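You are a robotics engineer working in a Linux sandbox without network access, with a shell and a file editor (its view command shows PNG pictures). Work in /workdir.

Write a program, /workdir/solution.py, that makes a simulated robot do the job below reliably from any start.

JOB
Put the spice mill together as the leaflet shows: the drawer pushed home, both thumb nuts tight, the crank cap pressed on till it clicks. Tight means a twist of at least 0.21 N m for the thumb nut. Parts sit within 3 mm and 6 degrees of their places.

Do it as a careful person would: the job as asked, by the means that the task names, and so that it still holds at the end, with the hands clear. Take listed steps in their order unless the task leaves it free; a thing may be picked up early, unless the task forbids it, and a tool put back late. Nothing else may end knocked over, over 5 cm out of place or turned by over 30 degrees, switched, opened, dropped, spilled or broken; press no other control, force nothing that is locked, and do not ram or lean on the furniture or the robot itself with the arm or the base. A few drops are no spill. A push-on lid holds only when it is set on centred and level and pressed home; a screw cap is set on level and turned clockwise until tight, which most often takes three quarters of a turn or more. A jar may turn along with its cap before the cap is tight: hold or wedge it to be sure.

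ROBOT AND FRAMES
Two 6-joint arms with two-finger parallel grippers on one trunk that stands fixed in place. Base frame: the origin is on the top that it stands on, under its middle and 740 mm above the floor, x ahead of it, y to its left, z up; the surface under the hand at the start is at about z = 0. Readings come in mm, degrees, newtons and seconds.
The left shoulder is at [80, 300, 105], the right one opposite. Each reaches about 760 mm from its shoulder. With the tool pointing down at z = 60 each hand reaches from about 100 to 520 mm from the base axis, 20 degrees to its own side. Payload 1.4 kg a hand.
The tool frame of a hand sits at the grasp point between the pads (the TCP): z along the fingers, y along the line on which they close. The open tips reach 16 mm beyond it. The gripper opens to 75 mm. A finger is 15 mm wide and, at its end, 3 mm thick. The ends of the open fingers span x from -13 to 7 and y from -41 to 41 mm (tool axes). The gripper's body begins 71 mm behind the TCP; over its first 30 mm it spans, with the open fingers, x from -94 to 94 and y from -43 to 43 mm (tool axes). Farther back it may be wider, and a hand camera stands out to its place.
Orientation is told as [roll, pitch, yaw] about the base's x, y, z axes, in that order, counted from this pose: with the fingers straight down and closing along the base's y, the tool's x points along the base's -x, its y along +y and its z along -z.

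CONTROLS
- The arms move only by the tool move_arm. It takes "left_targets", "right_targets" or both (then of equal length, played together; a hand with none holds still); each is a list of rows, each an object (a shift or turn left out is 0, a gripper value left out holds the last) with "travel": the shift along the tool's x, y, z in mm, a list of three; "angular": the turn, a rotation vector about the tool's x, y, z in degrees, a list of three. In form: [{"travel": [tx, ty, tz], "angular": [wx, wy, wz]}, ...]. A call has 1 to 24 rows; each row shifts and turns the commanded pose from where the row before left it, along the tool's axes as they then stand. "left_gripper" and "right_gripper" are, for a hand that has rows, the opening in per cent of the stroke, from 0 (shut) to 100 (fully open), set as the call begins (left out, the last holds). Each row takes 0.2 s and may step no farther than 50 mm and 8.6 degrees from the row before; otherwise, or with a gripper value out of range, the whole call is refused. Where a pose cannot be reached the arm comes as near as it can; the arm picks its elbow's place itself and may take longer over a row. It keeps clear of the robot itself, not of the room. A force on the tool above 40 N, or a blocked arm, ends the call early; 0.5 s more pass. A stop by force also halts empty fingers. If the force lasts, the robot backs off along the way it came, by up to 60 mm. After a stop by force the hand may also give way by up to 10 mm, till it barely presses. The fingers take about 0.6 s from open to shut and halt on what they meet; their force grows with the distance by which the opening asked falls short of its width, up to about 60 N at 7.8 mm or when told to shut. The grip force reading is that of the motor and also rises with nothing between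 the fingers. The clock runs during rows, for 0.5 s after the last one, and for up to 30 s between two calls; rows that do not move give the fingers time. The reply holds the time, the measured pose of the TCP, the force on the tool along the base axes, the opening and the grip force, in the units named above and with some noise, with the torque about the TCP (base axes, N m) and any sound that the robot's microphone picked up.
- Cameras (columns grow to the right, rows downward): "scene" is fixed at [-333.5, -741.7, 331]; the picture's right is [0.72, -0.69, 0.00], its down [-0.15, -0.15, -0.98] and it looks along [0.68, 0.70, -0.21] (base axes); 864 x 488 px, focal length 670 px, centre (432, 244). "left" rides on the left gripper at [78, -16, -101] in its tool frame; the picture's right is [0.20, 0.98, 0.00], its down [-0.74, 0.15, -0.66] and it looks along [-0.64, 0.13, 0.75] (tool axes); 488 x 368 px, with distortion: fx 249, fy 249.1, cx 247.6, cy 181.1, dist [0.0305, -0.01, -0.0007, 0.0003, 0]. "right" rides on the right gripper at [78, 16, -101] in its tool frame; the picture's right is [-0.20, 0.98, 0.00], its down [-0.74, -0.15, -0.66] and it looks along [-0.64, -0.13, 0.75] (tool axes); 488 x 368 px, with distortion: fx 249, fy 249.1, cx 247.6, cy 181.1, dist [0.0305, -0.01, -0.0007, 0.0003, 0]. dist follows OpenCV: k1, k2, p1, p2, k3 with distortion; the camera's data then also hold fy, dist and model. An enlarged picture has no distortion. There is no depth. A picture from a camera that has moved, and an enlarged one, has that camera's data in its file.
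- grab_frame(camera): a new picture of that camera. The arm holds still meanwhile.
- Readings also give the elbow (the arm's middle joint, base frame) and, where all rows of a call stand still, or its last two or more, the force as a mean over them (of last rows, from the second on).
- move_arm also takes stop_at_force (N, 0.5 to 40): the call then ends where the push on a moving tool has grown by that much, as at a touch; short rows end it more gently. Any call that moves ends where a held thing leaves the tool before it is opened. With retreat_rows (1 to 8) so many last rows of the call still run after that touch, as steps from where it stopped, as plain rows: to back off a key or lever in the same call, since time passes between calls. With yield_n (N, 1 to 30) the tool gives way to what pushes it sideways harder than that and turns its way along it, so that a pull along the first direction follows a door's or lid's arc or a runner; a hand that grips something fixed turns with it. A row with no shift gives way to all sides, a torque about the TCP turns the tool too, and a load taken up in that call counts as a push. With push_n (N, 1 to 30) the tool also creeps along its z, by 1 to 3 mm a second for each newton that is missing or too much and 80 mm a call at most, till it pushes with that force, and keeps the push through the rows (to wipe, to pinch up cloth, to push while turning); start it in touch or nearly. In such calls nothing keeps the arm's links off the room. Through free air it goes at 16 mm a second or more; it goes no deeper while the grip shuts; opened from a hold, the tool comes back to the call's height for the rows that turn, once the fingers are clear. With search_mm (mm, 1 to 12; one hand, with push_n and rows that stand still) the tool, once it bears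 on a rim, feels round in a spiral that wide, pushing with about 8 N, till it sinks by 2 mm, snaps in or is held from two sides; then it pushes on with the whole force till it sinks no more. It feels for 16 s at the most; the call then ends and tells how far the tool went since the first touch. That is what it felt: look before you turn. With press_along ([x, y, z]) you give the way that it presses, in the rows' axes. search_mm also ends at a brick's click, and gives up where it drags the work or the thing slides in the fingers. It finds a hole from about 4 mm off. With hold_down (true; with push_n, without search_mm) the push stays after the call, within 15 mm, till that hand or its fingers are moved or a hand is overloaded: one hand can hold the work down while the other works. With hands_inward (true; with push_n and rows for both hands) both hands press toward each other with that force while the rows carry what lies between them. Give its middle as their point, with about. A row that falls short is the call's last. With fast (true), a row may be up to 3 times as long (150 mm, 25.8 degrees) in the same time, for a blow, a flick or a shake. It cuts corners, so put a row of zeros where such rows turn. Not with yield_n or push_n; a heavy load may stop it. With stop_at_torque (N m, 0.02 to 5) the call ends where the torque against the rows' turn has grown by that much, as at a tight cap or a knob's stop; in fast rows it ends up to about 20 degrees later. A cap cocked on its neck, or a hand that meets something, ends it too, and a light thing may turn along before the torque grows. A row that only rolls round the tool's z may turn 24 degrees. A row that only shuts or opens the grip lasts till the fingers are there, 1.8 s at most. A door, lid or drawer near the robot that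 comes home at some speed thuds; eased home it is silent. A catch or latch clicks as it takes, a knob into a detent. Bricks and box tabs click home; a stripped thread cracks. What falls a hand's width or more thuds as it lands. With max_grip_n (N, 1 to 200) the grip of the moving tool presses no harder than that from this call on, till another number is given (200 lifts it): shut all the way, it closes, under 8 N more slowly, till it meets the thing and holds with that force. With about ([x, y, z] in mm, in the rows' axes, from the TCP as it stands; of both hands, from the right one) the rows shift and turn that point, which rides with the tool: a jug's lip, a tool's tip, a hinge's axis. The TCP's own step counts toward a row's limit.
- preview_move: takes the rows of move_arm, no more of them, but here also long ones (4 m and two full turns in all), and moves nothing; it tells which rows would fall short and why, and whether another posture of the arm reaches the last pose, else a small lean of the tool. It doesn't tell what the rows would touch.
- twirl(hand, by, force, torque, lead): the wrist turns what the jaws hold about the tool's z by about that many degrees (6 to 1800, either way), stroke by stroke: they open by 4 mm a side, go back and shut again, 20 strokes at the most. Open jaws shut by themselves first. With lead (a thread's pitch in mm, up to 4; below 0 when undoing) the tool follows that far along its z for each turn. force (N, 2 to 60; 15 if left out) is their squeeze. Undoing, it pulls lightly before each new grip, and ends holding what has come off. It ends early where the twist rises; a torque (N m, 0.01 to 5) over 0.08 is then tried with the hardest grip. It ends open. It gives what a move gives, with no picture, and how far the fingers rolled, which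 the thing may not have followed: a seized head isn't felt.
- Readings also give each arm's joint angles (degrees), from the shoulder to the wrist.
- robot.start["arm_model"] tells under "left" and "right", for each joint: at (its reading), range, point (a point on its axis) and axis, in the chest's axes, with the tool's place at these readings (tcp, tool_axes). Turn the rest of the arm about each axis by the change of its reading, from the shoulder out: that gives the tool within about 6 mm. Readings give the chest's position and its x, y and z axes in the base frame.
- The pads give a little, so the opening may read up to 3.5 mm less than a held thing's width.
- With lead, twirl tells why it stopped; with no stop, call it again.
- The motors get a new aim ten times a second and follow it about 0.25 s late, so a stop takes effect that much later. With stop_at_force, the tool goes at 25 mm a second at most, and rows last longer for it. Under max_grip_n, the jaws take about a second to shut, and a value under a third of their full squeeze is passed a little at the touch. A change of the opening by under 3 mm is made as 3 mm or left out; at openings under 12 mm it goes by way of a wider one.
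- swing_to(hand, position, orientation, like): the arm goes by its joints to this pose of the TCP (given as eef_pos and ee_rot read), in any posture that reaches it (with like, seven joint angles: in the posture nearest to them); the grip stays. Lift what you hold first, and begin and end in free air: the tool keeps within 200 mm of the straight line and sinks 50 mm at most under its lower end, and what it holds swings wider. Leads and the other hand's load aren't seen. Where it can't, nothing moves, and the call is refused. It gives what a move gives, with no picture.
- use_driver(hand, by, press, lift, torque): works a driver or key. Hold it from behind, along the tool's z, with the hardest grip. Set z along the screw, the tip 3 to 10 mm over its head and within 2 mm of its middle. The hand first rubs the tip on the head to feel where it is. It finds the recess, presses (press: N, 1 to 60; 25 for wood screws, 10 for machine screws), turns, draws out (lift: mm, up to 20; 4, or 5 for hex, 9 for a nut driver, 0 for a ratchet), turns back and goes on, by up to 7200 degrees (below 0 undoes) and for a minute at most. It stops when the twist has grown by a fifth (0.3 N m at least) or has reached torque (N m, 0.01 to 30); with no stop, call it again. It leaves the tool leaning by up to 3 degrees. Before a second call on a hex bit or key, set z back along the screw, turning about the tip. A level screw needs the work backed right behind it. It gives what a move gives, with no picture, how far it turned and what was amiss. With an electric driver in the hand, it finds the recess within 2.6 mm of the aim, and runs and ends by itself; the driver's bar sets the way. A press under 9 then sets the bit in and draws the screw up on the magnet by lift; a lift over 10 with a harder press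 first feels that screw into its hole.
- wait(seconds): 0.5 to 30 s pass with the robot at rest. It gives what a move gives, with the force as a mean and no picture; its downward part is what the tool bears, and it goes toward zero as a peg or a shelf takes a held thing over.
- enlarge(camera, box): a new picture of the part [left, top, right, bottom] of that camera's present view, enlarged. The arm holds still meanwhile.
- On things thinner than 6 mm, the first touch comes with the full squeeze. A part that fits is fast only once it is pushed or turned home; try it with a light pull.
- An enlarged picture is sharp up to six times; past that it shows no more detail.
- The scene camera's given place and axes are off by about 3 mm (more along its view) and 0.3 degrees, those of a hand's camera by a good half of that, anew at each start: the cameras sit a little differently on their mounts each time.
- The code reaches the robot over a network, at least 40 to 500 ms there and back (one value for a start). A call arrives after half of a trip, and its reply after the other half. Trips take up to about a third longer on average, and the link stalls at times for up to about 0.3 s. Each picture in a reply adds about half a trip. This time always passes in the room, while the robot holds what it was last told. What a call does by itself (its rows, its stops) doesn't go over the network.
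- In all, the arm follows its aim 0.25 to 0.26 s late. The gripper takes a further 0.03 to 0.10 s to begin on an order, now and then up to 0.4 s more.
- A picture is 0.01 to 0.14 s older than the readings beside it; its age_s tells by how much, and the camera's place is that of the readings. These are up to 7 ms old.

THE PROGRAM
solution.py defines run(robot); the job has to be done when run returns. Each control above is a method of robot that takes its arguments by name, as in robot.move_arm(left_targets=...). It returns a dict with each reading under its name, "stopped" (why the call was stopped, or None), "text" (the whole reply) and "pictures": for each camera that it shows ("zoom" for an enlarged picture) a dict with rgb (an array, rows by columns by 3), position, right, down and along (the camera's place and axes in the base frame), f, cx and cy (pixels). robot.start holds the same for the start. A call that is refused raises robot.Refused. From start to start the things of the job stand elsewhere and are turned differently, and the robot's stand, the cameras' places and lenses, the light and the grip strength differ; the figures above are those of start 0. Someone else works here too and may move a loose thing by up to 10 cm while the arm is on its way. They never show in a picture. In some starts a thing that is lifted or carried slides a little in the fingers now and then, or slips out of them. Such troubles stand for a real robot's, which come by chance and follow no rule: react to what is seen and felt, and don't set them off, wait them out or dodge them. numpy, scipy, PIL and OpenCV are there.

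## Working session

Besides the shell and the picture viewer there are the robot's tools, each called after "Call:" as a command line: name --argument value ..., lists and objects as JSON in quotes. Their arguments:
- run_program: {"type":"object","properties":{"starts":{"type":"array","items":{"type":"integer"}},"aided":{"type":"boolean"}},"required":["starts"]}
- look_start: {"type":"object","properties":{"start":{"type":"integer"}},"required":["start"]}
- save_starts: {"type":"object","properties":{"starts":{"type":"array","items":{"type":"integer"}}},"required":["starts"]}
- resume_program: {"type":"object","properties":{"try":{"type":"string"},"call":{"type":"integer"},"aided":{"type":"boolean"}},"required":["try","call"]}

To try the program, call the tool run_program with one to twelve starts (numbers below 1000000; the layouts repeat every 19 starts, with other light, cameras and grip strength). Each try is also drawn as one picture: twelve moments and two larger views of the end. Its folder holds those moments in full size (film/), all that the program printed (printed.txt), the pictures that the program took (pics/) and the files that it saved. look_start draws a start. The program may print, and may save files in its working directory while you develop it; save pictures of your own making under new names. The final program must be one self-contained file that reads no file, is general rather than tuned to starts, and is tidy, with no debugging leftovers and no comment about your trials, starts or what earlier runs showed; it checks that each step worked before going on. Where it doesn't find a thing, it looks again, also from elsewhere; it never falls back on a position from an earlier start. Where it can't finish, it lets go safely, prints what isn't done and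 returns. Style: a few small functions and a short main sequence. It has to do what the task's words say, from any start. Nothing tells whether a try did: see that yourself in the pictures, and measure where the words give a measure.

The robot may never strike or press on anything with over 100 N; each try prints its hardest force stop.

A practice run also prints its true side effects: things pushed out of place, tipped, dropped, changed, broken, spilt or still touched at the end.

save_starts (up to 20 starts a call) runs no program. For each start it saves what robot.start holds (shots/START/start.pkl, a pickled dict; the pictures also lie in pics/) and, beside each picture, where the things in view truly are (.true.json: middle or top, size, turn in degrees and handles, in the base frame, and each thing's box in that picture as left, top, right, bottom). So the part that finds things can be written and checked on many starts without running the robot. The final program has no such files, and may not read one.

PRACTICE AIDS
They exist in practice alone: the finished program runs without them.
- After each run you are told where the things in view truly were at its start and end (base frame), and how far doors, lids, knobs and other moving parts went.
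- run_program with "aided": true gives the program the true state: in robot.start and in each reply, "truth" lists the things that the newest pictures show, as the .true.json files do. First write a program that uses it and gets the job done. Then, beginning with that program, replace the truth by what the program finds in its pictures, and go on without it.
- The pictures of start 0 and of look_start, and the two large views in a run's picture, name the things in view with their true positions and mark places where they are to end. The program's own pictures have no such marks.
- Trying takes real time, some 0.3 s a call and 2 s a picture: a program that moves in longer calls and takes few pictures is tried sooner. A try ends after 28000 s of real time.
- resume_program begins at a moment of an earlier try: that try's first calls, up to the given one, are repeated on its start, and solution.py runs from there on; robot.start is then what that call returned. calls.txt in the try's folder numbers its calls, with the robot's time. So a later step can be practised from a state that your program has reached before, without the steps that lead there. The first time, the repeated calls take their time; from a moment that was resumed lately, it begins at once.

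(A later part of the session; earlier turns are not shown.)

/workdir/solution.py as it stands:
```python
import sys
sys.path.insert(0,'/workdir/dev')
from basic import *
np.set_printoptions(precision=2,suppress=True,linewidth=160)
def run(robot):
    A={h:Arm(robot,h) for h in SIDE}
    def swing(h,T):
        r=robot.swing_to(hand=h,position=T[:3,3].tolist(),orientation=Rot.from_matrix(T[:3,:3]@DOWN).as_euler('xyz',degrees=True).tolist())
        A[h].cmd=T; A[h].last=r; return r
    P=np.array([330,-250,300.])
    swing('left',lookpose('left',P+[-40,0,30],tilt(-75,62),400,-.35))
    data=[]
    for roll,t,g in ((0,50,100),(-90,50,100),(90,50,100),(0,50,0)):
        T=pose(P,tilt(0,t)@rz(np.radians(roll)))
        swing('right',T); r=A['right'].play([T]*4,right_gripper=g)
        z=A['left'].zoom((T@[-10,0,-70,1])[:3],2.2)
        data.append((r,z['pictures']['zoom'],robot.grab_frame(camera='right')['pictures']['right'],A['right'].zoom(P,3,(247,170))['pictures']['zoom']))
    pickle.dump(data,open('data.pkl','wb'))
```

```bash
cd /workdir; cat src/10_geometry.py src/20_models.py
```

```text
"""Puts the spice mill together with two arms and their hand cameras.

The arms are calibrated on the mill body, the parts are found by fitting their models to picture
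edges, and each part is then picked, measured in the hand, lined up, put in place and checked.
Units are mm and degrees; poses are 4 x 4 matrices in the base frame, often stacked in arrays.
"""
import cv2
import numpy as np
from scipy.optimize import least_squares
from scipy.spatial import ConvexHull
from scipy.spatial.transform import Rotation

X, Y, Z = 0, 1, 2
UP = np.array([0.0, 0.0, 1.0])
RANDOM = np.random.default_rng(0)


class Trouble(Exception):
    """An attempt did not work out; the step may be tried again."""


# ---------------------------------------------------------------- geometry

def shift(x=0.0, y=0.0, z=0.0):
    x, y, z = np.broadcast_arrays(x, y, z)
    pose = np.tile(np.eye(4), x.shape + (1, 1))
    pose[..., :3, 3] = np.stack([x, y, z], -1)
    return pose


def turn(axis, degrees):
    angle = np.radians(degrees)
    pose = np.tile(np.eye(4), np.shape(angle) + (1, 1))
    i, j = (axis + 1) % 3, (axis + 2) % 3
    pose[..., i, i] = pose[..., j, j] = np.cos(angle)
    pose[..., j, i], pose[..., i, j] = np.sin(angle), -np.sin(angle)
    return pose


def twist(motion, centre=(0, 0, 0)):
    """The pose that turns about centre by the rotation vector motion[3:] and shifts by motion[:3]."""
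    pose = np.eye(4)
    pose[:3, :3] = Rotation.from_rotvec(motion[3:], degrees=True).as_matrix()
    pose[:3, 3] = np.add(motion[:3], centre) - pose[:3, :3] @ centre
    return pose


def untwist(pose):
    rotation = Rotation.from_matrix(pose[..., :3, :3]).as_rotvec(degrees=True)
    return np.concatenate([pose[..., :3, 3], rotation], -1)


def inverse(pose):
    out = np.array(pose)
    out[..., :3, :3] = np.swapaxes(pose[..., :3, :3], -1, -2)
    out[..., :3, 3:] = -out[..., :3, :3] @ pose[..., :3, 3:]
    return out


def apply(pose, points):
    points = np.asarray(points, float)
    if points.ndim == 1:
        return pose[..., :3, :3] @ points + pose[..., :3, 3]
    return points @ np.swapaxes(pose[..., :3, :3], -1, -2) + pose[..., None, :3, 3]


def length(vectors):
    return np.linalg.norm(vectors, axis=-1)


def unit(vectors):
    return vectors / (length(vectors)[..., None] + 1e-12)


def angle_between(a, b):
    return np.degrees(np.arccos(np.clip((unit(a) * unit(b)).sum(-1), -1, 1)))


def swing(a, b, centre=(0, 0, 0)):
    """The least turn about centre that takes direction a to direction b."""
    return twist(np.r_[0, 0, 0, unit(np.cross(a, b) + 1e-9) * angle_between(a, b)], centre)


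def combine(*stacks):
    """All products of one pose from each stack."""
    poses = np.eye(4)[None]
    for stack in stacks:
        poses = (poses[:, None] @ np.reshape(stack, (-1, 4, 4))[None]).reshape(-1, 4, 4)
    return poses


def box(x0, x1, y0, y1, z0, z1):
    return np.array([(x, y, z) for x in (x0, x1) for y in (y0, y1) for z in (z0, z1)], float)


def lathe(*profile, x=0.0, y=0.0):
    """Corners of a convex turned piece, from pairs of radius and height."""
    angles = np.radians(np.arange(0, 360, 10))
    return np.concatenate([np.c_[x + r * np.cos(angles), y + r * np.sin(angles), np.full(36, z)]
                           for r, z in profile])


def cylinder(radius, z0, z1, x=0.0, y=0.0):
    return lathe((radius, z0), (radius, z1), x=x, y=y)


class Shape:
    """Convex pieces less convex bores, with points along the edges that a camera may see."""

    def __init__(self, pieces, bores=(), step=1.5):
        self.pieces = list(pieces)
        hulls = [ConvexHull(corners) for corners in [*pieces, *bores]]
        planes = [np.unique(hull.equations.round(6) + 0.0, axis=0) for hull in hulls]
        self.solids, self.bores = planes[:len(pieces)], planes[len(pieces):]
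        corners = np.concatenate(self.pieces)
        self.low, self.high = corners.min(0), corners.max(0)
        self.middle, self.size = (self.low + self.high) / 2, length(self.high - self.low)
        rows = np.concatenate([self.edge_rows(hull, i >= len(pieces), step) for i, hull in enumerate(hulls)])
        rows = rows[abs(self.distance(rows[:, :3])) < 0.05]
        self.points, self.tangents, self.face_a, self.face_b = np.split(rows[:, :12], 4, axis=1)
        self.in_bore, self.sharp = rows[:, 12] > 0, (self.face_a * self.face_b).sum(1) < 0.85

    @staticmethod
    def edge_rows(hull, is_bore, step):
        rows, normals = [], hull.equations[:, :3]
        for i, neighbours in enumerate(hull.neighbors):
            for corner, j in enumerate(neighbours):
                if i < j and normals[i] @ normals[j] < (0.85 if is_bore else 0.99999):
                    a, b = hull.points[np.delete(hull.simplices[i], corner)]
                    count = max(1, round(length(b - a) / step))
                    rest = np.r_[unit(b - a), normals[i], normals[j], is_bore]
                    along = (np.arange(count)[:, None] + 0.5) / count
                    rows.append(np.c_[a + (b - a) * along, np.tile(rest, (count, 1))])
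        return np.concatenate(rows)

    def distance(self, points):
        def outside(planes):
            return (points @ planes[:, :3].T + planes[:, 3]).max(1)
        distance = np.min([outside(planes) for planes in self.solids], 0)
        for planes in self.bores:
            distance = np.maximum(distance, -outside(planes))
        return distance

    def hides(self, eye, points, grow=-0.12):
        """Which of the points the shape hides from the eye."""
        def span(planes, grow):
            rate = (points - eye) @ planes[:, :3].T + 1e-12
            meet = -(planes[:, :3] @ eye + planes[:, 3] - grow) / rate
            return np.where(rate < 0, meet, 0).max(1).clip(0), np.where(rate > 0, meet, 1).min(1).clip(None, 1)
        gaps = [span(planes, -grow) for planes in self.bores]
        hidden = np.zeros(len(points), bool)
        for planes in self.solids:
            enter, leave = span(planes, grow)
            for gap_start, gap_end in gaps + gaps:
                enter = np.where((gap_start <= enter) & (gap_end > enter), gap_end, enter)
            hidden |= enter < leave
        return hidden

    def outline(self, eye, most=700):
        """Indices of the edge points that show as lines from the eye."""
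        front_a, front_b = (((eye - self.points) * face).sum(1) > 0 for face in (self.face_a, self.face_b))
        index = np.flatnonzero(self.in_bore | (front_a != front_b) | (self.sharp & front_a))
        index = index[np.linspace(0, len(index) - 1, min(most, len(index))).astype(int)]
        return index[~self.hides(eye, self.points[index])]

    def cloud(self, spacing):
        """Points spread over the edges, for collision tests."""
        return self.points[np.unique((self.points / spacing).round(), axis=0, return_index=True)[1]]


class Body:
    """A shape at a pose."""

    def __init__(self, shape, pose):
        self.shape, self.pose = shape, pose

    @property
    def middle(self):
        return apply(self.pose, self.shape.middle)

    def distance(self, points, within=60.0):
        """Distance of the points from the body, exact only when it is less than within."""
        local = apply(inverse(self.pose), points)
        distance = np.maximum(self.shape.low - local, local - self.shape.high).max(-1)
        near = distance < within
        if near.any():
            distance[near] = self.shape.distance(local[near])
        return distance

    def hides(self, eye, points, grow=-0.12):
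        back = inverse(self.pose)
        rays = unit(points - eye)
        near = length(np.cross(self.middle - eye, rays)) < self.shape.size / 2 + abs(grow)
        if near.any():
            near[near] = self.shape.hides(apply(back, eye), apply(back, points[near]), grow)
        return near


# ---------------------------------------------------------------- models

ROD_Y, ROD_TOP, DECK, BOARD_TOP = 48.0, 175.0, 72.0, 12.0

MILL = Shape(
    [box(-54.9, 54.9, -65.9, 65.9, 62.2, DECK), box(-94.4, 60.9, -71.4, 71.4, 3.2, 11.3),
     box(-51.4, 51.4, 30.5, 61.7, 11.3, 62.2), box(-51.4, 51.4, -61.7, -30.5, 11.3, 62.2),
     box(-50.75, -36.6, -35.2, 35.2, 71, DECK + 0.04),
     *(cylinder(2.75, DECK, ROD_TOP - 0.3, y=y) for y in (ROD_Y, -ROD_Y))],
    [cylinder(7.05, 62.2, DECK), *(cylinder(2.6, 62.2, DECK, x=x) for x in (15.5, -15.5))], step=2)
BOARD = Shape([box(-145, 145, -120, 120, 2, BOARD_TOP)], step=4)
BACKDROP = Shape([np.array([(x + 0.5 * z, y, z) for x in (140, 400) for y in (-600, 600) for z in (0, 330)])], step=99)

FINGER_PIECES = [
    np.array([(x, y, z) for z, x0, thick in ((16, -6, 2.2), (-10, -30, 7)) for x in (x0, 6) for y in (0, thick)]),
    np.array([(x, y, z) for z, x0, thick in ((-10, -30, 7), (-33, -60, 18), (-50, -98, 25), (-80, -98, 25))
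              for x in (x0, 6) for y in (0, thick)])]
FINGERS = [Shape([corners * (1, side, 1) for corners in FINGER_PIECES]) for side in (1, -1)]
PALM = Shape([box(-98, 7, -43, 43, -90, -57)], step=5)
```

```bash
cd /workdir; cat src/30_vision.py src/40_arm.py
```

```text
# ---------------------------------------------------------------- pictures

def camera_pose(picture):
    left, _, right = np.linalg.svd(np.c_[picture["right"], picture["down"], picture["along"]])
    pose = shift(*picture["position"])
    pose[:3, :3] = left @ right
    return pose


class View:
    """A picture without distortion, the pose of its camera, and the hand that blocks part of it."""

    def __init__(self, picture, pose, blockers=()):
        self.pose, self.blockers, self.rgb = pose, list(blockers), picture["rgb"]
        self.focal = np.array([picture["f"], picture.get("fy", picture["f"])])
        self.centre = np.array([picture["cx"], picture["cy"]]) - 0.5
        self.size = np.array(self.rgb.shape[1::-1])
        if "dist" in picture:
            matrix = np.c_[np.diag(self.focal), self.centre].tolist() + [[0, 0, 1]]
            self.rgb = cv2.undistort(self.rgb, np.array(matrix, float), np.array(picture["dist"], float))
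        tone = np.log(cv2.GaussianBlur(self.rgb.astype(np.float32), (0, 0), 0.9) + 25)
        self.slopes = [cv2.Scharr(tone, -1, *order) / 32 for order in ((1, 0), (0, 1))]

    @property
    def eye(self):
        return self.pose[:3, 3]

    def project(self, points):
        local = (points - self.eye) @ self.pose[:3, :3]
        return local[..., :2] / local[..., 2:].clip(1) * self.focal + self.centre

    def rays(self, pixels):
        flat = (pixels - self.centre) / self.focal
        return np.concatenate([flat, np.ones_like(flat[..., :1])], -1) @ self.pose[:3, :3].T

    def holds(self, pixels, border=3):
        return ((pixels > border) & (pixels < self.size - 1 - border)).all(-1)

    def sees(self, points, others=()):
        """Which points lie in the picture and are hidden neither by the hand nor by the others."""
        seen = self.holds(self.project(points))
        for body, grow in [(body, 0.8) for body in self.blockers] + [(body, -0.12) for body in others]:
            if seen.any():
                seen[seen] = ~body.hides(self.eye, points[seen], grow)
        return seen

    def edges(self, shape, pose, others=(), most=700):
        """Indices of the shape's edge points that this view shows."""
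        index = shape.outline(apply(inverse(pose), self.eye), most)
        return index[self.sees(apply(pose, shape.points[index]), others)]

    def lines(self, shape, pose, index):
        """Pixels of these edge points and the directions across their edges."""
        points = apply(pose, shape.points[index])
        pixels = self.project(points)
        along = unit(self.project(points + 0.1 * shape.tangents[index] @ pose[:3, :3].T) - pixels)
        return pixels, along[:, ::-1] * (-1, 1)

    def contrast(self, pixels, across):
        """How much the colour changes across, and not along, each edge at each of its pixels."""
        gx, gy = (cv2.remap(slope, pixels.astype(np.float32), None, cv2.INTER_LINEAR) for slope in self.slopes)
        nx, ny = across.astype(np.float32).T[:, :, None, None]
        return length(gx * nx + gy * ny) - 0.7 * length(gy * nx - gx * ny)

    def snap(self, pixels, across, reach):
        """The nearest clear edge for each pixel, with a weight."""
        steps = np.arange(-int(2 * reach + 2), int(2 * reach + 2) + 1)
        profile = self.contrast(pixels[:, None] + steps[:, None] * across[:, None], across)
        before, here, after = profile[:, :-2], profile[:, 1:-1], profile[:, 2:]
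        strength = saturate(here) * ((here > before) & (here >= after) & (here > 0.008))
        best = np.arange(len(pixels)), (strength * np.exp(-0.5 * (steps[1:-1] / reach) ** 2)).argmax(1)
        bend = np.minimum(before[best] - 2 * here[best] + after[best], -1e-9)
        offset = steps[1:-1][best[1]] + np.clip(0.5 * (before[best] - after[best]) / bend, -1, 1)
        return pixels + offset[:, None] * across, strength[best]


def saturate(contrast):
    contrast = contrast.clip(0)
    return contrast / (contrast + 0.03)


class Fit:
    """Moves bodies, as one, till their edges lie on those in the views.

    It gives the motion, a score from 0 to 1 and the information matrix of the motion about centre.
    spread is the expected size of the motion, and reaches are the search widths in pixels.
    """

    def __init__(self, views, bodies, centre, spread, reaches, others=()):
        prior = np.diag(1 / np.square(spread, dtype=float))
        found, self.score, self.information = np.zeros(6), 0.0, prior
        for reach in reaches:
            moved = [Body(body.shape, twist(found, centre) @ body.pose) for body in bodies]
            rows = [self.measure(view, body, [b for b in [*moved, *others] if b is not body], centre, reach)
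                    for view in views for body in moved]
            rows = np.concatenate(rows)
            if len(rows) < 12:
                break
            slope, miss, strength = rows[:, :6], rows[:, 6], rows[:, 7]
            for _ in range(4):
                weight = strength / (1 + (miss / (0.6 * reach)) ** 2) ** 2 / 4
                self.information = slope.T @ (slope * weight[:, None]) + prior
                step = -np.linalg.solve(self.information, slope.T @ (weight * miss) + prior @ found)
                found, miss = found + step, miss + slope @ step
            self.score = np.mean(strength * np.exp(-0.5 * miss ** 2))
        self.motion = twist(found, centre)

    @staticmethod
    def measure(view, body, others, centre, reach):
        index = view.edges(body.shape, body.pose, others)
        if not len(index):
            return np.zeros((0, 8))
        points = apply(body.pose, body.shape.points[index])
        pixels, across = view.lines(body.shape, body.pose, index)
        targets, strength = view.snap(pixels, across, reach)
        slope = np.stack([((view.project(points + d) - pixels) * across).sum(1) for d in np.eye(3) / 100], 1) * 100
        return np.c_[slope, np.radians(np.cross(points - centre, slope)), ((pixels - targets) * across).sum(1), strength]


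def slide(view, bodies, reach, others=()):
    """The best score, and its turn about the eye, when the bodies' edges are slid over the picture."""
    lines = [view.lines(body.shape, body.pose, view.edges(
        body.shape, body.pose, [b for b in [*bodies, *others] if b is not body], 400)) for body in bodies]
    pixels, across = (np.concatenate(column) for column in zip(*lines))
    if len(pixels) < 12:
        return 0.0, np.eye(4)
    steps = np.arange(-reach, reach + 1)
    offsets = np.stack(np.meshgrid(steps, steps), -1).reshape(-1, 2)
    scores = saturate(view.contrast(pixels[:, None] + offsets, across)).mean(0)
    scores = cv2.GaussianBlur(scores.reshape(len(steps), -1), (0, 0), 1).ravel()
    middle = pixels.mean(0)
    return scores.max(), swing(view.rays(middle), view.rays(middle + offsets[scores.argmax()]), view.eye)


# ---------------------------------------------------------------- arms

DOWN = turn(Y, 180)
UPPER_ARM, FOREARM, ELBOW_BEND, WRIST = 264.0, 252.24, 13.76, 74.0
FLANGE_TO_TCP = shift(44.0, 0, 166.1)
LIMITS = np.array([(-140, 140), (-60, 116), (30, 173), (-87, 87), (-87, 87), (-117, 117)], float)
REST = np.array([0.0, -35, 105, 55, 0, 0])
STROKE = 75.0


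def frames(joints):
    """Frames of shoulder, elbow, wrist, flange and tool, from the foot of the arm."""
    q = np.moveaxis(joints, -1, 0)
    shoulder = turn(Z, q[0]) @ shift(20, 0, 105)
    elbow = shoulder @ turn(Y, q[1]) @ shift(z=UPPER_ARM)
    wrist = elbow @ turn(Y, q[2] - ELBOW_BEND) @ shift(z=FOREARM)
    flange = wrist @ turn(Y, q[3] + ELBOW_BEND) @ shift(z=WRIST)
    return shoulder, elbow, wrist, flange, flange @ turn(X, -q[4]) @ turn(Z, -q[5]) @ FLANGE_TO_TCP


def joints_for(tool):
    """The joint angles for a tool pose given from the foot of the arm; nan where there are none."""
    x, y, z = np.moveaxis((tool @ inverse(FLANGE_TO_TCP))[..., :3, 3], -1, 0)
    heading = np.degrees(np.arctan2(y, x))
    axes = turn(Z, -heading) @ tool
    pitch = np.arctan2(axes[..., 0, 2], axes[..., 2, 2]) % (2 * np.pi)
    out, up = np.hypot(x, y) - 20 - WRIST * np.sin(pitch), z - 105 - WRIST * np.cos(pitch)
    cosine = (out ** 2 + up ** 2 - UPPER_ARM ** 2 - FOREARM ** 2) / (2 * UPPER_ARM * FOREARM)
    bend = np.arccos(np.where(abs(cosine) < 1, cosine, np.nan))
    lean = np.arctan2(out, up) - np.arctan2(FOREARM * np.sin(bend), UPPER_ARM + FOREARM * cosine)
    rest = np.stack([lean, bend, pitch - lean - bend, np.arcsin(axes[..., 1, 2].clip(-1, 1)),
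                     -np.arctan2(axes[..., 1, 0], axes[..., 1, 1])], -1)
    return np.concatenate([heading[..., None], np.degrees(rest) + (0, ELBOW_BEND, -ELBOW_BEND, 0, 0)], -1)


def leeway(joints):
    """Degrees to the nearest joint limit; negative out of reach."""
    return np.nan_to_num(np.minimum(joints - LIMITS[:, 0], LIMITS[:, 1] - joints).min(-1), nan=-99)


def sag(joints):
    """How far the links bend beyond the motors under their weight."""
    q = np.radians(np.moveaxis(joints, -1, 0))
    pitch = q[1] + q[2] + q[3]
    hand = 1.44 * np.sin(pitch)
    forearm = hand + 4.85 * np.sin(q[1] + q[2] - np.radians(ELBOW_BEND))
    sideways = np.sin(q[4]) * np.cos(pitch)
    return np.stack([0 * hand, 0.04 * (forearm + 8.2 * np.sin(q[1])), 0.07 * forearm, 0.2 * hand,
                     0.2 * sideways + 0.12 * np.tanh(10 * sideways), 0 * hand], -1)


class Arm:
    """One arm: its readings, its calibration, its hand camera and its plain moves."""

    ERROR_SIZES = np.r_[10, 10, 4, 1, 1, 0.1, [2.0] * 6, [1.0] * 3, [0.15] * 3]

    def __init__(self, robot, name):
        self.robot, self.name = robot, name
        self.foot = shift(60, 300 if name == "left" else -300, 0)
        self.errors, self.sightings = np.zeros(18), []
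        self.held, self.opening = None, STROKE
        self.note(robot.start)
        self.aim = self.motors
        self.mount = inverse(self.foot @ frames(self.motors)[-1]) @ camera_pose(robot.start["pictures"][name])

    def note(self, reply):
        pose = shift(*reply[self.name + "_eef_pos"])
        pose[:3, :3] = Rotation.from_euler("xyz", reply[self.name + "_ee_rot"], degrees=True).as_matrix()
        self.motors = joints_for(inverse(self.foot) @ pose @ DOWN)
        self.gap, self.reply = reply[self.name + "_finger_gap"], reply

    @property
    def joints(self):
        """The motor angles less the play of the first joint."""
        return self.motors - (0.15 * np.tanh(10 * (self.aim[0] - self.motors[0])), 0, 0, 0, 0, 0)

    def links(self, joints, errors=None):
        errors = self.errors if errors is None else errors
        *links, tool = (self.foot @ twist(errors[:6]) @ f for f in frames(joints + errors[6:12] + sag(joints)))
        return *links, tool @ twist(errors[12:])

    @property
    def tool(self):
        return self.links(self.joints)[-1]

    def solve(self, tool):
        joints = joints_for(inverse(self.foot @ twist(self.errors[:6])) @ tool @ inverse(twist(self.errors[12:])))
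        joints = joints - self.errors[6:12]
        return joints - sag(joints)

    def learn(self, camera):
        """Refits the arm's errors with one more measured pose of its camera."""
        self.sightings.append((self.joints, camera @ inverse(self.mount)))
        joints, tools = (np.array(column) for column in zip(*self.sightings[:8], *self.sightings[8:][-30:]))

        def misses(errors):
            miss = untwist(inverse(self.links(joints, errors)[-1]) @ tools) / (0.6, 0.6, 0.6, 0.12, 0.12, 0.12)
            return np.r_[miss.ravel(), errors / self.ERROR_SIZES]
        self.errors = least_squares(misses, self.errors, loss="soft_l1", f_scale=2, max_nfev=20).x

    def hand(self, tool):
        """The fingers and the palm as bodies."""
        fingers = [Body(shape, tool @ shift(y=side * self.gap / 2)) for shape, side in zip(FINGERS, (1, -1))]
        return fingers + [Body(PALM, tool)]

    def picture(self, target=None, radius=0.0):
        """A view from the hand camera: the whole picture, or the part round a target, enlarged."""
        camera = self.tool @ self.mount
        if target is None:
            picture = self.robot.grab_frame(camera=self.name)["pictures"][self.name]
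        else:
            lens = self.robot.start["pictures"][self.name]
            size, (x, y, depth) = np.array(lens["rgb"].shape[1::-1]), apply(inverse(camera), target)
            half = size / 2 * np.clip(2 * lens["f"] * radius / max(depth, 1) / size[1], 1 / 6, 0.95)
            middle = np.clip(np.array([x, y]) / max(depth, 1) * lens["f"] + (lens["cx"], lens["cy"]), half, size - half)
            corners = [int(value) for value in np.r_[middle - half, middle + half]]
            picture = self.robot.enlarge(camera=self.name, box=corners)["pictures"]["zoom"]
        return View(picture, camera, self.hand(self.tool))

    def play(self, path, opening=None):
        """Commands the joint angles of the path, one per row, after setting the opening (mm)."""
        poses = frames(np.array([self.aim, *path]))[-1]
        steps = untwist(inverse(poses[:-1]) @ poses[1:])
        rows = [{"travel": step[:3].tolist(), "angular": step[3:].tolist()} for step in steps]
        for first in range(0, len(rows), 24):
            orders = {self.name + "_targets": rows[first:first + 24]}
            if opening is not None and first == 0:
                self.opening = float(np.clip(opening, 0, STROKE))
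                orders[self.name + "_gripper"] = 100 * self.opening / STROKE
            reply = self.robot.move_arm(**orders)
            self.note(reply)
            self.aim = np.array(path[:first + 24][-1])
            if reply["stopped"] or "out of reach" in reply["text"]:
                self.aim = self.motors
                raise Trouble(f"the {self.name} arm stopped: {reply['stopped'] or 'out of reach'}")

    def glide(self, *waypoints, pace=1.0):
        """Goes through the waypoints on straight lines in joint space."""
        path = [self.aim]
        for goal in waypoints:
            line = np.linspace(path[-1], goal, 41)
            poses = frames(line)[-1]
            steps = untwist(inverse(poses[:-1]) @ poses[1:])
            rows = 40 * max(length(steps[:, :3]).max() / 45, length(steps[:, 3:]).max() / 8) / pace
            path += list(np.linspace(path[-1], goal, int(rows) + 2)[1:])
        self.play(path[1:])

    def grip(self, opening):
        self.play([self.aim] * 3, opening)
```

```bash
cd /workdir; cat src/50_cell.py; cat dev/build.py dev/view.py dev/metro.py; cat tt.py
```

```text
# ---------------------------------------------------------------- keeping clear

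def finger_cloud():
    tip, root = (Shape([corners], step=2) for corners in FINGER_PIECES)
    ribs = [np.linspace((6, y, z), (x0, y, z), int((6 - x0) / 6) + 2)
            for z, x0, thick in ((8, -13, 3.7), (0, -21, 5.2), (-20, -43, 12), (-35, -64, 19)) for y in (0, thick)]
    return np.concatenate([tip.cloud(4), root.cloud(8), *ribs])


FINGER_CLOUD = finger_cloud()
PALM_CLOUD = np.concatenate([box(x, x, -40, 40, -87, -60)[:4] * (1, k, 1)
                             for x in np.linspace(-95, 4, 12) for k in (0.1, 0.3, 0.55, 0.8, 1)])


def hand_spheres(arm, gap):
    """Centres in the tool frame and radii, safety margins included, that cover the hand."""
    fingers = np.concatenate([(FINGER_CLOUD + (0, gap / 2, 0)) * (1, side, 1) for side in (1, -1)])
    camera = apply(arm.mount, (0, 0, -10))
    groups = [(fingers, 1.0 + (16 - fingers[:, 2]) * 0.03), (PALM_CLOUD, 6), (camera[None], 23),
              (np.linspace((-16, 0, -121), camera, 10), 10), (np.linspace((-44, 0, -105), (-44, 0, -180), 4), 37),
              (np.array([(-85.0, 0, -100)]), 24)]
    return (np.concatenate([centres for centres, _ in groups]),
            np.concatenate([np.broadcast_to(radius, len(centres)) for centres, radius in groups]))


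def link_spheres(links):
    """Centres and radii that cover base, upper arm, forearm and wrist."""
    shoulder, elbow, wrist, flange, _ = links
    spots = [(shoulder, (-20, 0, -60), 50), (shoulder, (0, 0, 0), 50),
             *((elbow, (0, 0, z), 40) for z in (-220, -176, -132, -88, -44)), (elbow, (0, 0, 0), 50),
             *((wrist, (x, 0, z), 38) for x, z in ((-52, -215), (-44, -175), (-33, -130), (-22, -85), (-11, -42))),
             (wrist, (0, 0, 0), 45), (flange, (-66, 0, 0), 46)]
    return np.stack([apply(frame, spot) for frame, spot, _ in spots], -2), np.array([r for *_, r in spots], float)


MAST = np.array([(0, 0, 20), (0, 0, 70), *((-0.35 * z, 0, 100 + z) for z in range(0, 500, 50))], float)


def sphere_gaps(a, a_radii, b, b_radii):
    return (length(a[..., :, None, :] - b[..., None, :, :]) - a_radii[:, None] - b_radii).min((-1, -2))


class Cell:
    """Both arms and all that is known to stand round them."""

    def __init__(self, robot):
        self.robot = robot
        self.arms = [Arm(robot, name) for name in ("left", "right")]
        self.mill, self.fixtures, self.parts = None, [], []

    def other(self, arm):
        return self.arms[arm is self.arms[0]]

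    def bodies(self, *without):
        held = [arm.held[0] for arm in self.arms if arm.held]
        return [body for body in [self.mill, *self.fixtures, *self.parts]
                if body and body.pose is not None and body not in [*without, *held]]

    def bulk(self, arm):
        """Spheres that roughly cover an arm where it now stands."""
        links = arm.links(arm.joints)
        centres, radii = link_spheres(links)
        hand = [(-44, 0, -170), (-44, 0, -100), (-20, 0, -30), (10, 0, -110), apply(arm.mount, (0, 0, -10))]
        return np.r_[centres, apply(links[-1], hand)], np.r_[radii, 40, 75, 60, 25, 25]

    def clearance(self, arm, joints, gap, bodies, load=None, alone=False, enough=12.0):
        """The room, up to enough mm, that the arm has at each row of joints; negative on a collision."""
        room = np.full(len(joints), -99.0)
        within = leeway(joints) >= 0
        if not within.any():
            return room
        links = arm.links(joints[within])
        centres, radii = hand_spheres(arm, gap)
        if load is not None:
            centres, radii = np.r_[centres, load], np.r_[radii, np.full(len(load), 2.0)]
        hand, (limbs, limb_radii) = apply(links[-1], centres), link_spheres(links)
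        coarse = (radii > 15) | (np.arange(len(radii)) % 12 == 0)
        least = sphere_gaps(hand[:, coarse], radii[coarse] + 6, limbs[:, :10], limb_radii[:10])
        outer, outer_radii = np.concatenate([hand[:, coarse], limbs[:, 2:]], 1), np.r_[radii[coarse], limb_radii[2:]]
        least = np.minimum(least, sphere_gaps(outer, outer_radii, MAST, np.full(len(MAST), 65.0)))
        if not alone:
            least = np.minimum(least, sphere_gaps(outer, outer_radii + 15, *self.bulk(self.other(arm))))
        points, radii = np.concatenate([hand, limbs[:, 4:]], 1), np.r_[radii, limb_radii[4:] + 5]
        least = np.minimum(least, (points[..., 2] - radii).min(1))
        for body in bodies:
            near = (least > 0) & (length(links[-1][:, :3, 3] - body.middle) < body.shape.size / 2 + 420)
            if near.any():
                least[near] = np.minimum(least[near], (body.distance(points[near], radii + enough) - radii).min(1))
        room[within] = least.clip(None, enough)
        return room

    def route(self, arm, goal):
        """Waypoints from the arm's aim to the goal that keep clear of everything."""
        bodies = self.bodies()
        load = apply(arm.held[1], arm.held[0].shape.cloud(6)) if arm.held else None

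        def room(joints):
            return self.clearance(arm, joints, arm.gap, bodies, load)

        def is_clear(*waypoints):
            path = np.concatenate([np.linspace(a, b, int(abs(b - a).max() / 2) + 2)
                                   for a, b in zip(waypoints, waypoints[1:])])
            tools = frames(path)[-1][:, :3, 3]
            needed = np.minimum(np.minimum(ends[0] - 1 + length(tools - tools[0]) / 12,
                                           ends[1] - 1 + length(tools - tools[-1]) / 12), 9)
            return all((room(path[k::4]) >= needed[k::4]).all() for k in range(min(4, len(path))))

        start = arm.aim
        ends = room(np.array([start, goal]).clip(*LIMITS.T)).clip(None, 3)
        if is_clear(start.clip(*LIMITS.T), goal):
            return [goal]
        tucked = [np.r_[end[0], REST[1:4], end[4:]] for end in (start, goal)]
        mix = RANDOM.random((300, 1))
        vias = start * mix + goal * (1 - mix) + RANDOM.normal(size=(300, 6)) * 14 - (0, 14, 6, 0, 0, 0)
        vias = vias[room(vias) > 11]
        vias = vias[np.argsort(abs(vias - start).max(1) + abs(vias - goal).max(1))]
        raised = [end - (0, 12, 4, 4, 0, 0) for end in (start, goal)]
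        for waypoints in [*([via] for via in vias[:30:2]), raised, tucked, [raised[0], *tucked, raised[1]],
                          *([raised[0], via, raised[1]] for via in vias[:40]), *([via] for via in vias[30:])]:
            if is_clear(start.clip(*LIMITS.T), *waypoints, goal):
                return [*waypoints, goal]
        raise Trouble(f"the {arm.name} arm finds no clear way")

    def travel(self, arm, goal):
        arm.glide(*self.route(arm, goal), pace=0.7 if arm.held else 1.0)

    def viewpoints(self, arm, target, distances, count=1500):
        """Joint angles and camera poses that have the target in the free part of the picture."""
        spread = RANDOM.uniform(-1, 1, (7, count))
        tools = turn(Z, 180 * spread[0]) @ turn(Y, 65 * abs(spread[1])) @ DOWN @ turn(Z, 180 * spread[2])
        sight = unit(np.c_[0.2 * spread[3], -0.38 + 0.1 * spread[4], np.ones(count)])
        spots = apply(arm.mount, sight * np.interp(spread[5], (-1, 1), distances)[:, None])
        tools[:, :3, 3] = target - (tools[:, :3, :3] @ spots[..., None])[..., 0]
        joints = arm.solve(tools)
        within = leeway(joints) > 3
        return joints[within], tools[within] @ arm.mount

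    def look_from(self, arm, target, distances, merit, without=(), spare=8.0):
        """Takes the arm to the clear viewpoint that has the most merit(directions to the eye)."""
        joints, cameras = self.viewpoints(arm, target, distances, 6000)
        eyes = cameras[:, :3, 3]
        order = np.argsort(abs(joints - arm.aim).max(1) / 250 - merit(unit(eyes - target)))
        for batch in np.array_split(order, len(order) // 40 + 1)[:12]:
            for i in batch[self.clearance(arm, joints[batch], arm.gap, self.bodies(), enough=spare + 1) > spare]:
                if self.in_sight(arm, joints[i], eyes[i], target, without):
                    try:
                        route = self.route(arm, joints[i])
                    except Trouble:
                        continue
                    return arm.glide(*route)
        raise Trouble(f"the {arm.name} arm finds no place to look from")

    def in_sight(self, arm, joints, eye, target, without):
        ray = np.linspace(eye, target, 30)
        limbs, radii = link_spheres(arm.links(joints))
        others, other_radii = self.bulk(self.other(arm))
        if sphere_gaps(ray, np.full(30, 8.0), np.r_[limbs[:12], others[:17]], np.r_[radii[:12], other_radii[:17]]) < 0:
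            return False
        return not any(body.hides(eye, target[None], 3.0)[0] and body.distance(target[None])[0] > 3
                       for body in self.bodies(*without))
import glob,sys
src=''.join(open(f).read() for f in sorted(glob.glob('/workdir/src/*.py')))
open('/workdir/dev/lib.py','w').write(src)
if len(sys.argv)>1:
    extra='' if sys.argv[1]=='final' else '\n\n'+open(sys.argv[1]).read()
    open('/workdir/solution.py','w').write(src+extra)
print(src.count('\n'),'lines')
import numpy as np, cv2
def sheet(ims,cols,fn='/tmp/a.png',scale=1.,gain=True):
    h=max(i.shape[0] for i in ims); w=max(i.shape[1] for i in ims)
    W=np.zeros((h*((len(ims)+cols-1)//cols),w*cols,3),np.uint8)
    for k,i in enumerate(ims):
        W[(k//cols)*h:(k//cols)*h+i.shape[0],(k%cols)*w:(k%cols)*w+i.shape[1]]=i
        cv2.putText(W,str(k),((k%cols)*w+3,(k//cols)*h+14),0,.5,(255,255,0),1)
    if scale!=1: W=cv2.resize(W,None,fx=scale,fy=scale,interpolation=cv2.INTER_AREA if scale<1 else cv2.INTER_CUBIC)
    cv2.imwrite(fn,W[...,::-1])
def bright(i,t=200):
    return np.clip(i*(t/max(30,np.percentile(i.max(2),97))),0,255).astype(np.uint8)
from vis0 import *
def bundle(fn,P,fixed,groups,reaches=(4,3,2,1.5,1,1),mid=(0,0,0),prior=3.,others=None):
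    """groups: list of [views,T]; fits shape parameters P and each group's pose"""
    P=dict(P); keys=[k for k in P if k not in fixed]
    for reach in reaches:
        sh=Shape(*fn(P)); dV=[]
        for k in keys:
            a,b=fn({**P,k:P[k]+.01}); dV.append((sh.pts(np.concatenate(list(a)+list(b)))[0]-sh.P)/.01)
        dV=np.array(dV); G=[]
        for gi,g in enumerate(groups):
            T=g[1]; c=apply(T,np.array(mid,float)); J=[];R=[];W=[]
            for v in g[0]:
                i=edges(v,sh,T,others[gi] if others else ())
                if not len(i): continue
                X=apply(T,sh.P[i]); uv,n,w=v.snap(X,sh.D[i]@T[:3,:3].T,reach); u0=v.project(X)
                g3=np.array([((v.project(X+d)-u0)*n).sum(1)/.01 for d in np.eye(3)*.01]).T
                J.append(np.c_[g3,np.cross(X-c,g3),np.einsum('knj,nj->nk',dV[:,i],g3@T[:3,:3])]); R.append(((u0-uv)*n).sum(1)); W.append(w)
            G.append([np.concatenate(J),np.concatenate(R),np.concatenate(W),c,np.zeros(6)])
        tot=np.zeros(len(keys))
        for it in range(4):
            H=np.eye(len(keys))/prior**2; b=tot/prior**2; S=[]
            for J,r,w0,c,x in G:
                w=w0/(1+(r/(.6*reach))**2)**2; A=J.T@(J*w[:,None]); g=J.T@(w*r); Ai=np.linalg.inv(A[:6,:6]+np.diag([1e-2]*3+[30]*3))
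                H+=A[6:,6:]-A[6:,:6]@Ai@A[:6,6:]; b+=g[6:]-A[6:,:6]@Ai@g[:6]; S.append((Ai,A[:6,6:],g[:6]))
            dp=-np.linalg.solve(H,b); tot+=dp
            for g,(Ai,B,gg) in zip(G,S):
                dx=-Ai@(gg+B@dp); g[4]=g[4]+dx; g[1]=g[1]+g[0]@np.r_[dx,dp]
        for g,x in zip(groups,G): g[1]=twist(x[4],x[3])@g[1]
        for k,d in zip(keys,tot): P[k]+=d
    sd=np.sqrt(np.diag(np.linalg.inv(H)))
    print(' '.join(f'{k}={P[k]:.2f}'+(f'(±{s:.2f})' if s>.1 else '') for k,s in zip(keys,sd)),'med res',np.median(abs(np.concatenate([g[1][g[2]>.3] for g in G]))).round(3))
    return P
import json,glob,collections,pickle
import numpy as np
D=collections.defaultdict(list)
for s in range(19):
    th={}
    for c in ['scene','left','right']:
        for t in json.load(open(f'shots/{s}/pics/000_{c}.true.json'))['things']:
            if 'size' not in t: print(s,c,t); continue
            th[(t['name'],tuple(t['centre']))]=t
    for k,t in sorted(th.items()):
        D[t['name']].append((s,[int(x) for x in t['centre']],int(t['yaw']),t['tilt']))
for n in D:
    print(n, '; '.join(f"{s}:{c[0]},{c[1]},{c[2]} y{y}"+(f" T{t}" if t else '') for s,c,y,t in D[n]))
st=pickle.load(open('shots/0/start.pkl','rb'))
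print(st.keys()); print(st['arm_model']); print(st['text'])
```

View /workdir/start0/pics/000_scene.png

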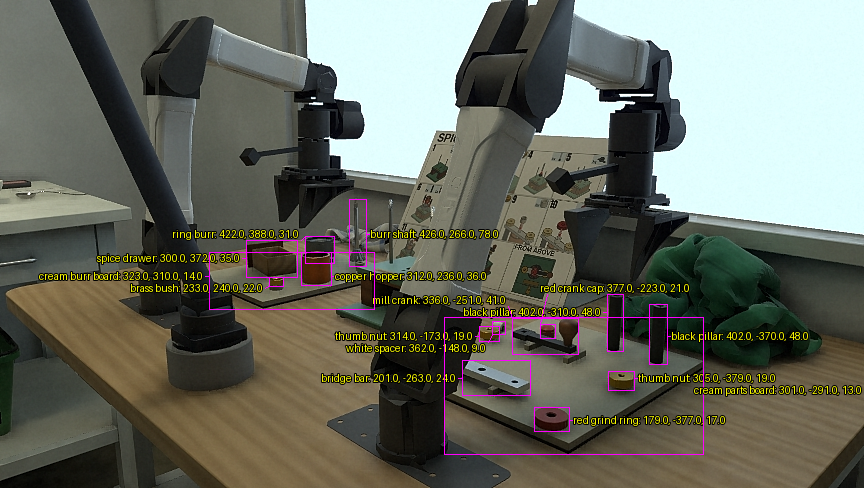

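```bash
cd /workdir; python3 tt.py | cut -c1-900 | head -30; ls pics; ls runs/*/ | head -60
```

```text
10 scene {'name': 'checked tea towel', 'centre': [662.0, 207.0, 19.0], 'corners': [[582.0, 331.0, 8.0], [662.0, 78.0, 2.0], [715.0, 81.0, 3.0], [678.0, 349.0, 13.0]], 'top_z': 59.0, 'own_corners': [[662.0, 78.0, 2.0], [709.0, 163.0, 1.0], [575.0, 317.0, 10.0], [642.0, 244.0, 37.0]], 'lies_open': 0.21, 'box': [402, 161, 455, 189]}
10 left {'name': 'checked tea towel', 'centre': [662.0, 207.0, 19.0], 'corners': [[582.0, 331.0, 8.0], [662.0, 78.0, 2.0], [715.0, 81.0, 3.0], [678.0, 349.0, 13.0]], 'top_z': 59.0, 'own_corners': [[662.0, 78.0, 2.0], [709.0, 163.0, 1.0], [575.0, 317.0, 10.0], [642.0, 244.0, 37.0]], 'lies_open': 0.21, 'box': [31, 233, 252, 294]}
10 right {'name': 'checked tea towel', 'centre': [662.0, 207.0, 19.0], 'corners': [[582.0, 331.0, 8.0], [662.0, 78.0, 2.0], [715.0, 81.0, 3.0], [678.0, 349.0, 13.0]], 'top_z': 59.0, 'own_corners': [[662.0, 78.0, 2.0], [709.0, 163.0, 1.0], [575.0, 317.0, 10.0], [642.0, 244.0, 37.0]], 'lies_open': 0.21}
13 scene {'name': 'checked tea towel', 'centre': [662.0, 307.0, 19.0], 'corners': [[582.0, 431.0, 8.0], [662.0, 178.0, 2.0], [715.0, 181.0, 3.0], [678.0, 449.0, 13.0]], 'top_z': 59.0, 'own_corners': [[662.0, 178.0, 2.0], [709.0, 263.0, 1.0], [575.0, 417.0, 10.0], [642.0, 344.0, 37.0]], 'lies_open': 0.21, 'box': [146, 279, 246, 331]}
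13 left {'name': 'checked tea towel', 'centre': [662.0, 307.0, 19.0], 'corners': [[582.0, 431.0, 8.0], [662.0, 178.0, 2.0], [715.0, 181.0, 3.0], [678.0, 449.0, 13.0]], 'top_z': 59.0, 'own_corners': [[662.0, 178.0, 2.0], [709.0, 263.0, 1.0], [575.0, 417.0, 10.0], [642.0, 344.0, 37.0]], 'lies_open': 0.21, 'box': [153, 219, 304, 290]}
13 right {'name': 'checked tea towel', 'centre': [662.0, 307.0, 19.0], 'corners': [[582.0, 431.0, 8.0], [662.0, 178.0, 2.0], [715.0, 181.0, 3.0], [678.0, 449.0, 13.0]], 'top_z': 59.0, 'own_corners': [[662.0, 178.0, 2.0], [709.0, 263.0, 1.0], [575.0, 417.0, 10.0], [642.0, 344.0, 37.0]], 'lies_open': 0.21}
black pillar 0:402,-370,48 y-89; 0:402,-310,48 y-89; 1:423,-270,48 y-90; 1:423,-210,48 y-90; 2:470,-186,48 y-89; 2:471,-246,48 y-89; 3:465,-434,48 y-90; 3:465,-374,48 y-90; 4:473,-370,48 y-90; 4:473,-310,48 y-90; 5:473,-270,48 y-90; 5:473,-210,48 y-90; 6:466,-303,48 y-88; 6:468,-363,48 y-88; 7:481,-369,48 y-90; 7:481,-309,48 y-90; 8:473,-570,48 y-90; 8:473,-510,48 y-90; 9:473,-570,48 y-90; 9:473,-510,48 y-90; 10:472,-587,48 y-91; 10:473,-527,48 y-91; 11:473,-320,48 y-90; 11:473,-260,48 y-90; 12:478,-240,48 y-87; 12:481,-300,48 y-87; 13:480,-494,48 y-91; 13:481,-434,48 y-91; 14:466,-424,48 y-92; 14:468,-364,48 y-92; 15:473,-270,48 y-90; 15:473,-210,48 y-90; 16:475,-216,48 y-86; 16:480,-276,48 y-86; 17:473,-370,48 y-90; 17:473,-310,48 y-90; 18:473,-270,48 y-90; 18:473,-210,48 y-90
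brass bush 0:233,240,22 y-90; 1:227,275,11 y174 T90; 3:244,164,21 y32; 4:209,224,9 y-64; 5:229,304,21 y-174; 6:239,227,21 y-87; 7:206,259,9 y141; 8:210,-37,9 y72 T180; 9:250,-14,21 y149; 10:291,11,21 y8; 11:197,317,9 y-126; 12:218,328,9 y-143; 13:185,105,9 y81; 15:246,278,11 y-178 T90; 17:205,239,9 y84; 18:199,323,9 y73
bridge bar 0:201,-263,24 y-89; 1:223,-160,24 y-90; 2:269,-139,24 y-89; 3:265,-325,24 y-90; 4:273,-260,24 y-90; 6:264,-261,24 y-88; 7:281,-259,24 y-90; 8:273,-460,24 y-90; 9:273,-460,24 y-90; 10:274,-473,24 y-91; 11:273,-210,24 y-90; 12:275,-199,24 y-87; 13:281,-381,24 y-91; 14:270,-306,24 y-92; 15:273,-160,24 y-90; 16:273,-179,24 y-86; 17:273,-260,24 y-90; 18:273,-160,24 y-90
burr shaft 0:426,266,78 y-151; 1:409,386,78 y-149; 2:374,403,78 y-46; 3:504,207,78 y145; 4:499,265,78 y-157; 5:434,283,66 y95; 6:504,197,78 y128; 7:477,199,78 y-149; 8:507,0,78 y-19; 9:473,-1,78 y-140; 10:491,78,78 y-19; 11:507,201,16 y-156 T102; 12:402,254,78 y39; 13:434,98,78 y-137; 14:426,198,78 y-76; 15:507,353,78 y-162; 16:493,310,78 y137; 17:359,125,42 y-177 T56; 18:386,291,66 y-157
copper hopper 0:312,236,36 y-38; 1:323,350,36 y-90; 2:403,278,33 y9 T27; 3:358,142,36 y109; 4:493,197,36 y156; 5:373,350,36 y-90; 6:375,175,32 y115 T23; 7:405,211,36 y-174; 8:377,167,36 y94; 9:389,3,36 y82; 10:423,26,36 y115; 11:373,300,36 y-90; 12:418,361,36 y126; 14:347,142,32 y-116 T24; 15:418,272,32 y-20 T22; 16:362,300,36 y-75; 17:484,196,36 y153; 18:464,532,36 y45
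cream burr board 0:323,310,14 y-90; 1:323,410,14 y-90; 2:373,410,14 y-90; 3:368,251,14 y-87; 4:372,311,14 y-92; 5:373,410,14 y-90; 6:373,310,14 y-90; 7:370,316,14 y-93; 8:373,110,14 y-90; 9:377,105,14 y-89; 10:373,110,14 y-90; 11:373,360,14 y-90; 12:379,361,14 y-92; 13:373,210,14 y-90; 14:377,276,14 y-90; 15:381,409,14 y-92; 16:373,410,14 y-90; 17:378,307,14 y-92; 18:383,416,14 y-91
cream parts board 0:301,-291,13 y-89; 1:323,-190,13 y-90; 2:370,-167,13 y-89; 3:365,-355,13 y-90; 4:373,-290,13 y-90; 5:373,-190,13 y-90; 6:365,-287,13 y-88; 7:381,-289,13 y-90; 8:373,-490,13 y-90; 9:373,-490,13 y-90; 10:374,-505,13 y-91; 11:373,-240,13 y-90; 12:377,-224,13 y-87; 13:381,-412,13 y-91; 14:369,-340,13 y-92; 15:373,-190,13 y-90; 16:374,-202,13 y-86; 17:373,-290,13 y-90; 18:373,-190,13 y-90
mill crank 0:336,-251,41 y-89; 1:358,-150,41 y-90; 2:404,-127,41 y-89; 3:400,-314,41 y-90; 4:408,-250,41 y-90; 5:408,-150,41 y-90; 6:398,-246,41 y-88; 7:416,-249,41 y-90; 8:408,-450,41 y-90; 9:408,-450,41 y-90; 10:409,-466,41 y-91; 11:408,-200,41 y-90; 12:410,-183,41 y-87; 13:417,-373,41 y-91; 14:405,-302,41 y-92; 15:408,-150,41 y-90; 16:407,-160,41 y-86; 17:408,-250,41 y-90; 18:408,-150,41 y-90
red crank cap 0:377,-223,21 y-68; 1:312,-100,21 y148; 2:386,-203,21 y-121; 3:308,-456,21 y112; 4:341,-172,21 y-168; 5:368,-106,21 y84; 6:355,-306,21 y75; 7:393,-111,10 y162 T87; 8:508,-562,21 y-64; 9:506,-545,21 y-72; 10:451,-468,21 y13; 11:508,-174,21 y162; 12:467,-135,21 y-163; 13:362,-276,10 y-178 T87; 14:490,-257,21 y100; 15:443,-213,21 y-91; 16:515,-282,21 y-126; 17:371,-248,21 y175; 18:335,-182,21 y34
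red grind ring 0:179,-377,17 y-174; 1:117,-178,5 y123; 2:220,-182,14 y155 T39; 3:216,-303,15 y-52 T43; 4:196,-417,5 y-156; 5:175,-165,5 y48; 6:172,-241,5 y170; 7:232,-301,14 y-24 T42; 8:166,-594,5 y-82; 9:207,-639,5 y-2; 10:182,-580,5 y169; 11:175,-237,5 y143; 12:231,-296,14 y-133 T40; 13:166,-467,5 y37; 14:168,-406,5 y165; 15:194,-119,5 y145; 16:180,-142,5 y117; 17:168,-425,5 y132; 18:170,-112,5 y-175
ring burr 0:422,388,31 y-109; 1:396,544,29 y68 T10; 2:409,537,30 y130 T12; 3:454,339,31 y116; 4:480,366,31 y-146; 5:507,445,31 y-115; 6:495,405,31 y59; 7:443,416,31 y100; 8:483,241,28 y-158 T18; 9:467,151,31 y-89; 10:443,162,31 y-7; 11:491,432,31 y73; 12:495,491,28 y18 T18; 13:499,225,31 y95; 14:454,366,31 y-85; 15:510,442,31 y10; 16:424,519,31 y-55; 17:460,290,31 y160; 18:488,427,31 y24
spice drawer 0:300,372,35 y169; 1:283,467,35 y-16; 2:259,404,35 y86; 3:311,249,35 y-173; 4:243,359,35 y-159; 5:328,474,35 y111; 6:332,373,35 y144; 7:264,361,35 y63; 8:257,170,35 y-79; 9:319,158,35 y57; 10:250,108,35 y16; 11:327,431,35 y142; 12:319,426,35 y172; 13:346,276,35 y24; 14:293,292,35 y-112; 15:349,449,35 y-117; 16:242,411,35 y22; 17:315,380,35 y-119; 18:314,477,35 y-91
thumb nut 0:305,-379,19 y-165; 0:314,-173,19 y163; 1:358,-61,13 y-162 T55; 1:364,-247,19 y87; 2:343,-205,19 y77; 2:407,-262,19 y121; 3:447,-298,19 y-18; 3:479,-247,19 y161; 4:427,-325,19 y-168; 4:495,-419,13 y-170 T50; 5:461,-148,19 y-137; 5:467,-87,19 y-99; 6:408,-385,19 y72; 6:503,-170,19 y83; 7:365,-221,19 y157; 7:498,-420,10 y-9 T29; 8:339,-501,19 y138; 8:350,-409,19 y67; 9:353,-566,19 y172; 9:462,-359,10 y-102 T31; 10:382,-589,19 y-24; 11:307,-121,19 y165; 11:477,-88,7 y110 T180; 12:318,-358,10 y-21 T29; 12:348,-302,19 y-2; 13:337,-419,19 y155; 13:340,-497,19 y25; 14:436,-225,19 y-60; 14:481,-327,19 y107; 15:318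,-189,19 y64; 16:352,-89,19 y50; 16:426,-84,19 y-173; 17:340,-176,19 y-158; 17:452,-182,19 y-19; 18:409,-298,19 y82
white spacer 0:362,-148,9 y-163 T90; 1:349,-288,19 y172; 2:478,-283,19 y52; 3:365,-446,19 y159; 4:326,-274,19 y159; 5:511,-261,19 y-178; 6:323,-383,19 y-21; 7:444,-352,19 y-127; 8:420,-580,19 y27; 9:512,-648,7 y-104 T180; 11:505,-243,19 y64; 12:471,-172,19 y-118; 13:400,-488,19 y-96; 14:365,-386,19 y132; 15:330,-304,19 y75; 16:342,-149,19 y-67; 17:418,-341,19 y-173; 18:536,-68,7 y-88 T180
mill body 2:371,110,87 y-90; 5:371,110,87 y-90; 10:370,-190,87 y-90; 14:371,-40,87 y-90; 15:371,110,87 y-90; 16:371,110,87 y-90; 18:371,110,87 y-90
dict_keys(['stopped', 'text', 'clock', 'left_eef_pos', 'left_ee_rot', 'left_force', 'left_ft_torque', 'left_finger_gap', 'left_finger_force', 'left_joint angles', 'left_elbow', 'right_eef_pos', 'right_ee_rot', 'right_force', 'right_ft_torque', 'right_finger_gap', 'right_finger_force', 'right_joint angles', 'right_elbow', 'chest position', 'chest axes', 'pictures', 'arm_model'])
{'left': {'at': [0.55, 3.76, 0.0, 101.51, 74.83, 89.78, 0.63], 'range': [[-148.0, 173.0], [-88.0, 118.0], [0.0, 0.0], [2.0, 175.0], [-88.0, 88.0], [2.0, 178.0], [-118.0, 118.0]], 'point': [[60.0, 300.0, -40.9], [80.0, 299.8, 0.0], [80.0, 299.8, 0.0], [97.3, 299.6, 263.5], [349.5, 297.2, 256.8], [388.8, 296.9, 182.7], [349.3, 297.1, 147.5]], 'axis': [[0.0, 0.0, -1.0], [0.0096, 1.0, 0.0], [0.0, 0.0, 0.0], [0.0096, 1.0, 0.0], [0.0096, 1.0, 0.0], [1.0, -0.0096, -0.002], [0.002, 0.0039, 1.0]], 'slides': [False, False, False, False, False, False, False], 'tcp': [305.0, 296.5, 16.6], 'tool_axes': [[-1.0, -0.0014, 0.002], [-0.0014, 1.0, -0.0039], [-0.002, -0.0039, -1.0]]}, 'right': {'at': [0.46, 25.5, 0.0, 73.66, 81.79, 89.63, 0.55], 'range': [[-148.0, 173.0], [-88.0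, 118.0], [0.0, 0.0], [2.0, 175.0], [-88.0, 88.0], [2.0, 178.0], [-118.0, 118.0]], 'point': [[60.0, -300.0, -40.9], [80.0, -299.8, 
clock: 0.0
left_eef_pos: [305.0, 296.6, 121.3]
left_ee_rot: [-0.2, 0.1, 0.1]
left_force: [-0.7, 0.2, -0.7]
left_ft_torque: [-0.01, 0.01, -0.01]
left_finger_gap: 75.1
left_finger_force: 0.0
runs/002_start3/:
calls.txt
film
film.png
pics
printed.txt
solution.py

runs/003_start0/:
calls.txt
film
film.png
pics
printed.txt
solution.py

runs/004_start14/:
calls.txt
data.pkl
film
film.png
fit.pkl
log_left.pkl
log_right.pkl
pics
printed.txt
solution.py

runs/004_start3/:
calls.txt
data.pkl
film
film.png
fit.pkl
log_left.pkl
log_right.pkl
pics
printed.txt
solution.py

runs/005_start11/:
calls.txt
data.pkl
film
film.png
pics
printed.txt
solution.py

runs/005_start8/:
calls.txt
data.pkl
film
film.png
pics
printed.txt
solution.py

runs/006_start3/:
calls.txt
```

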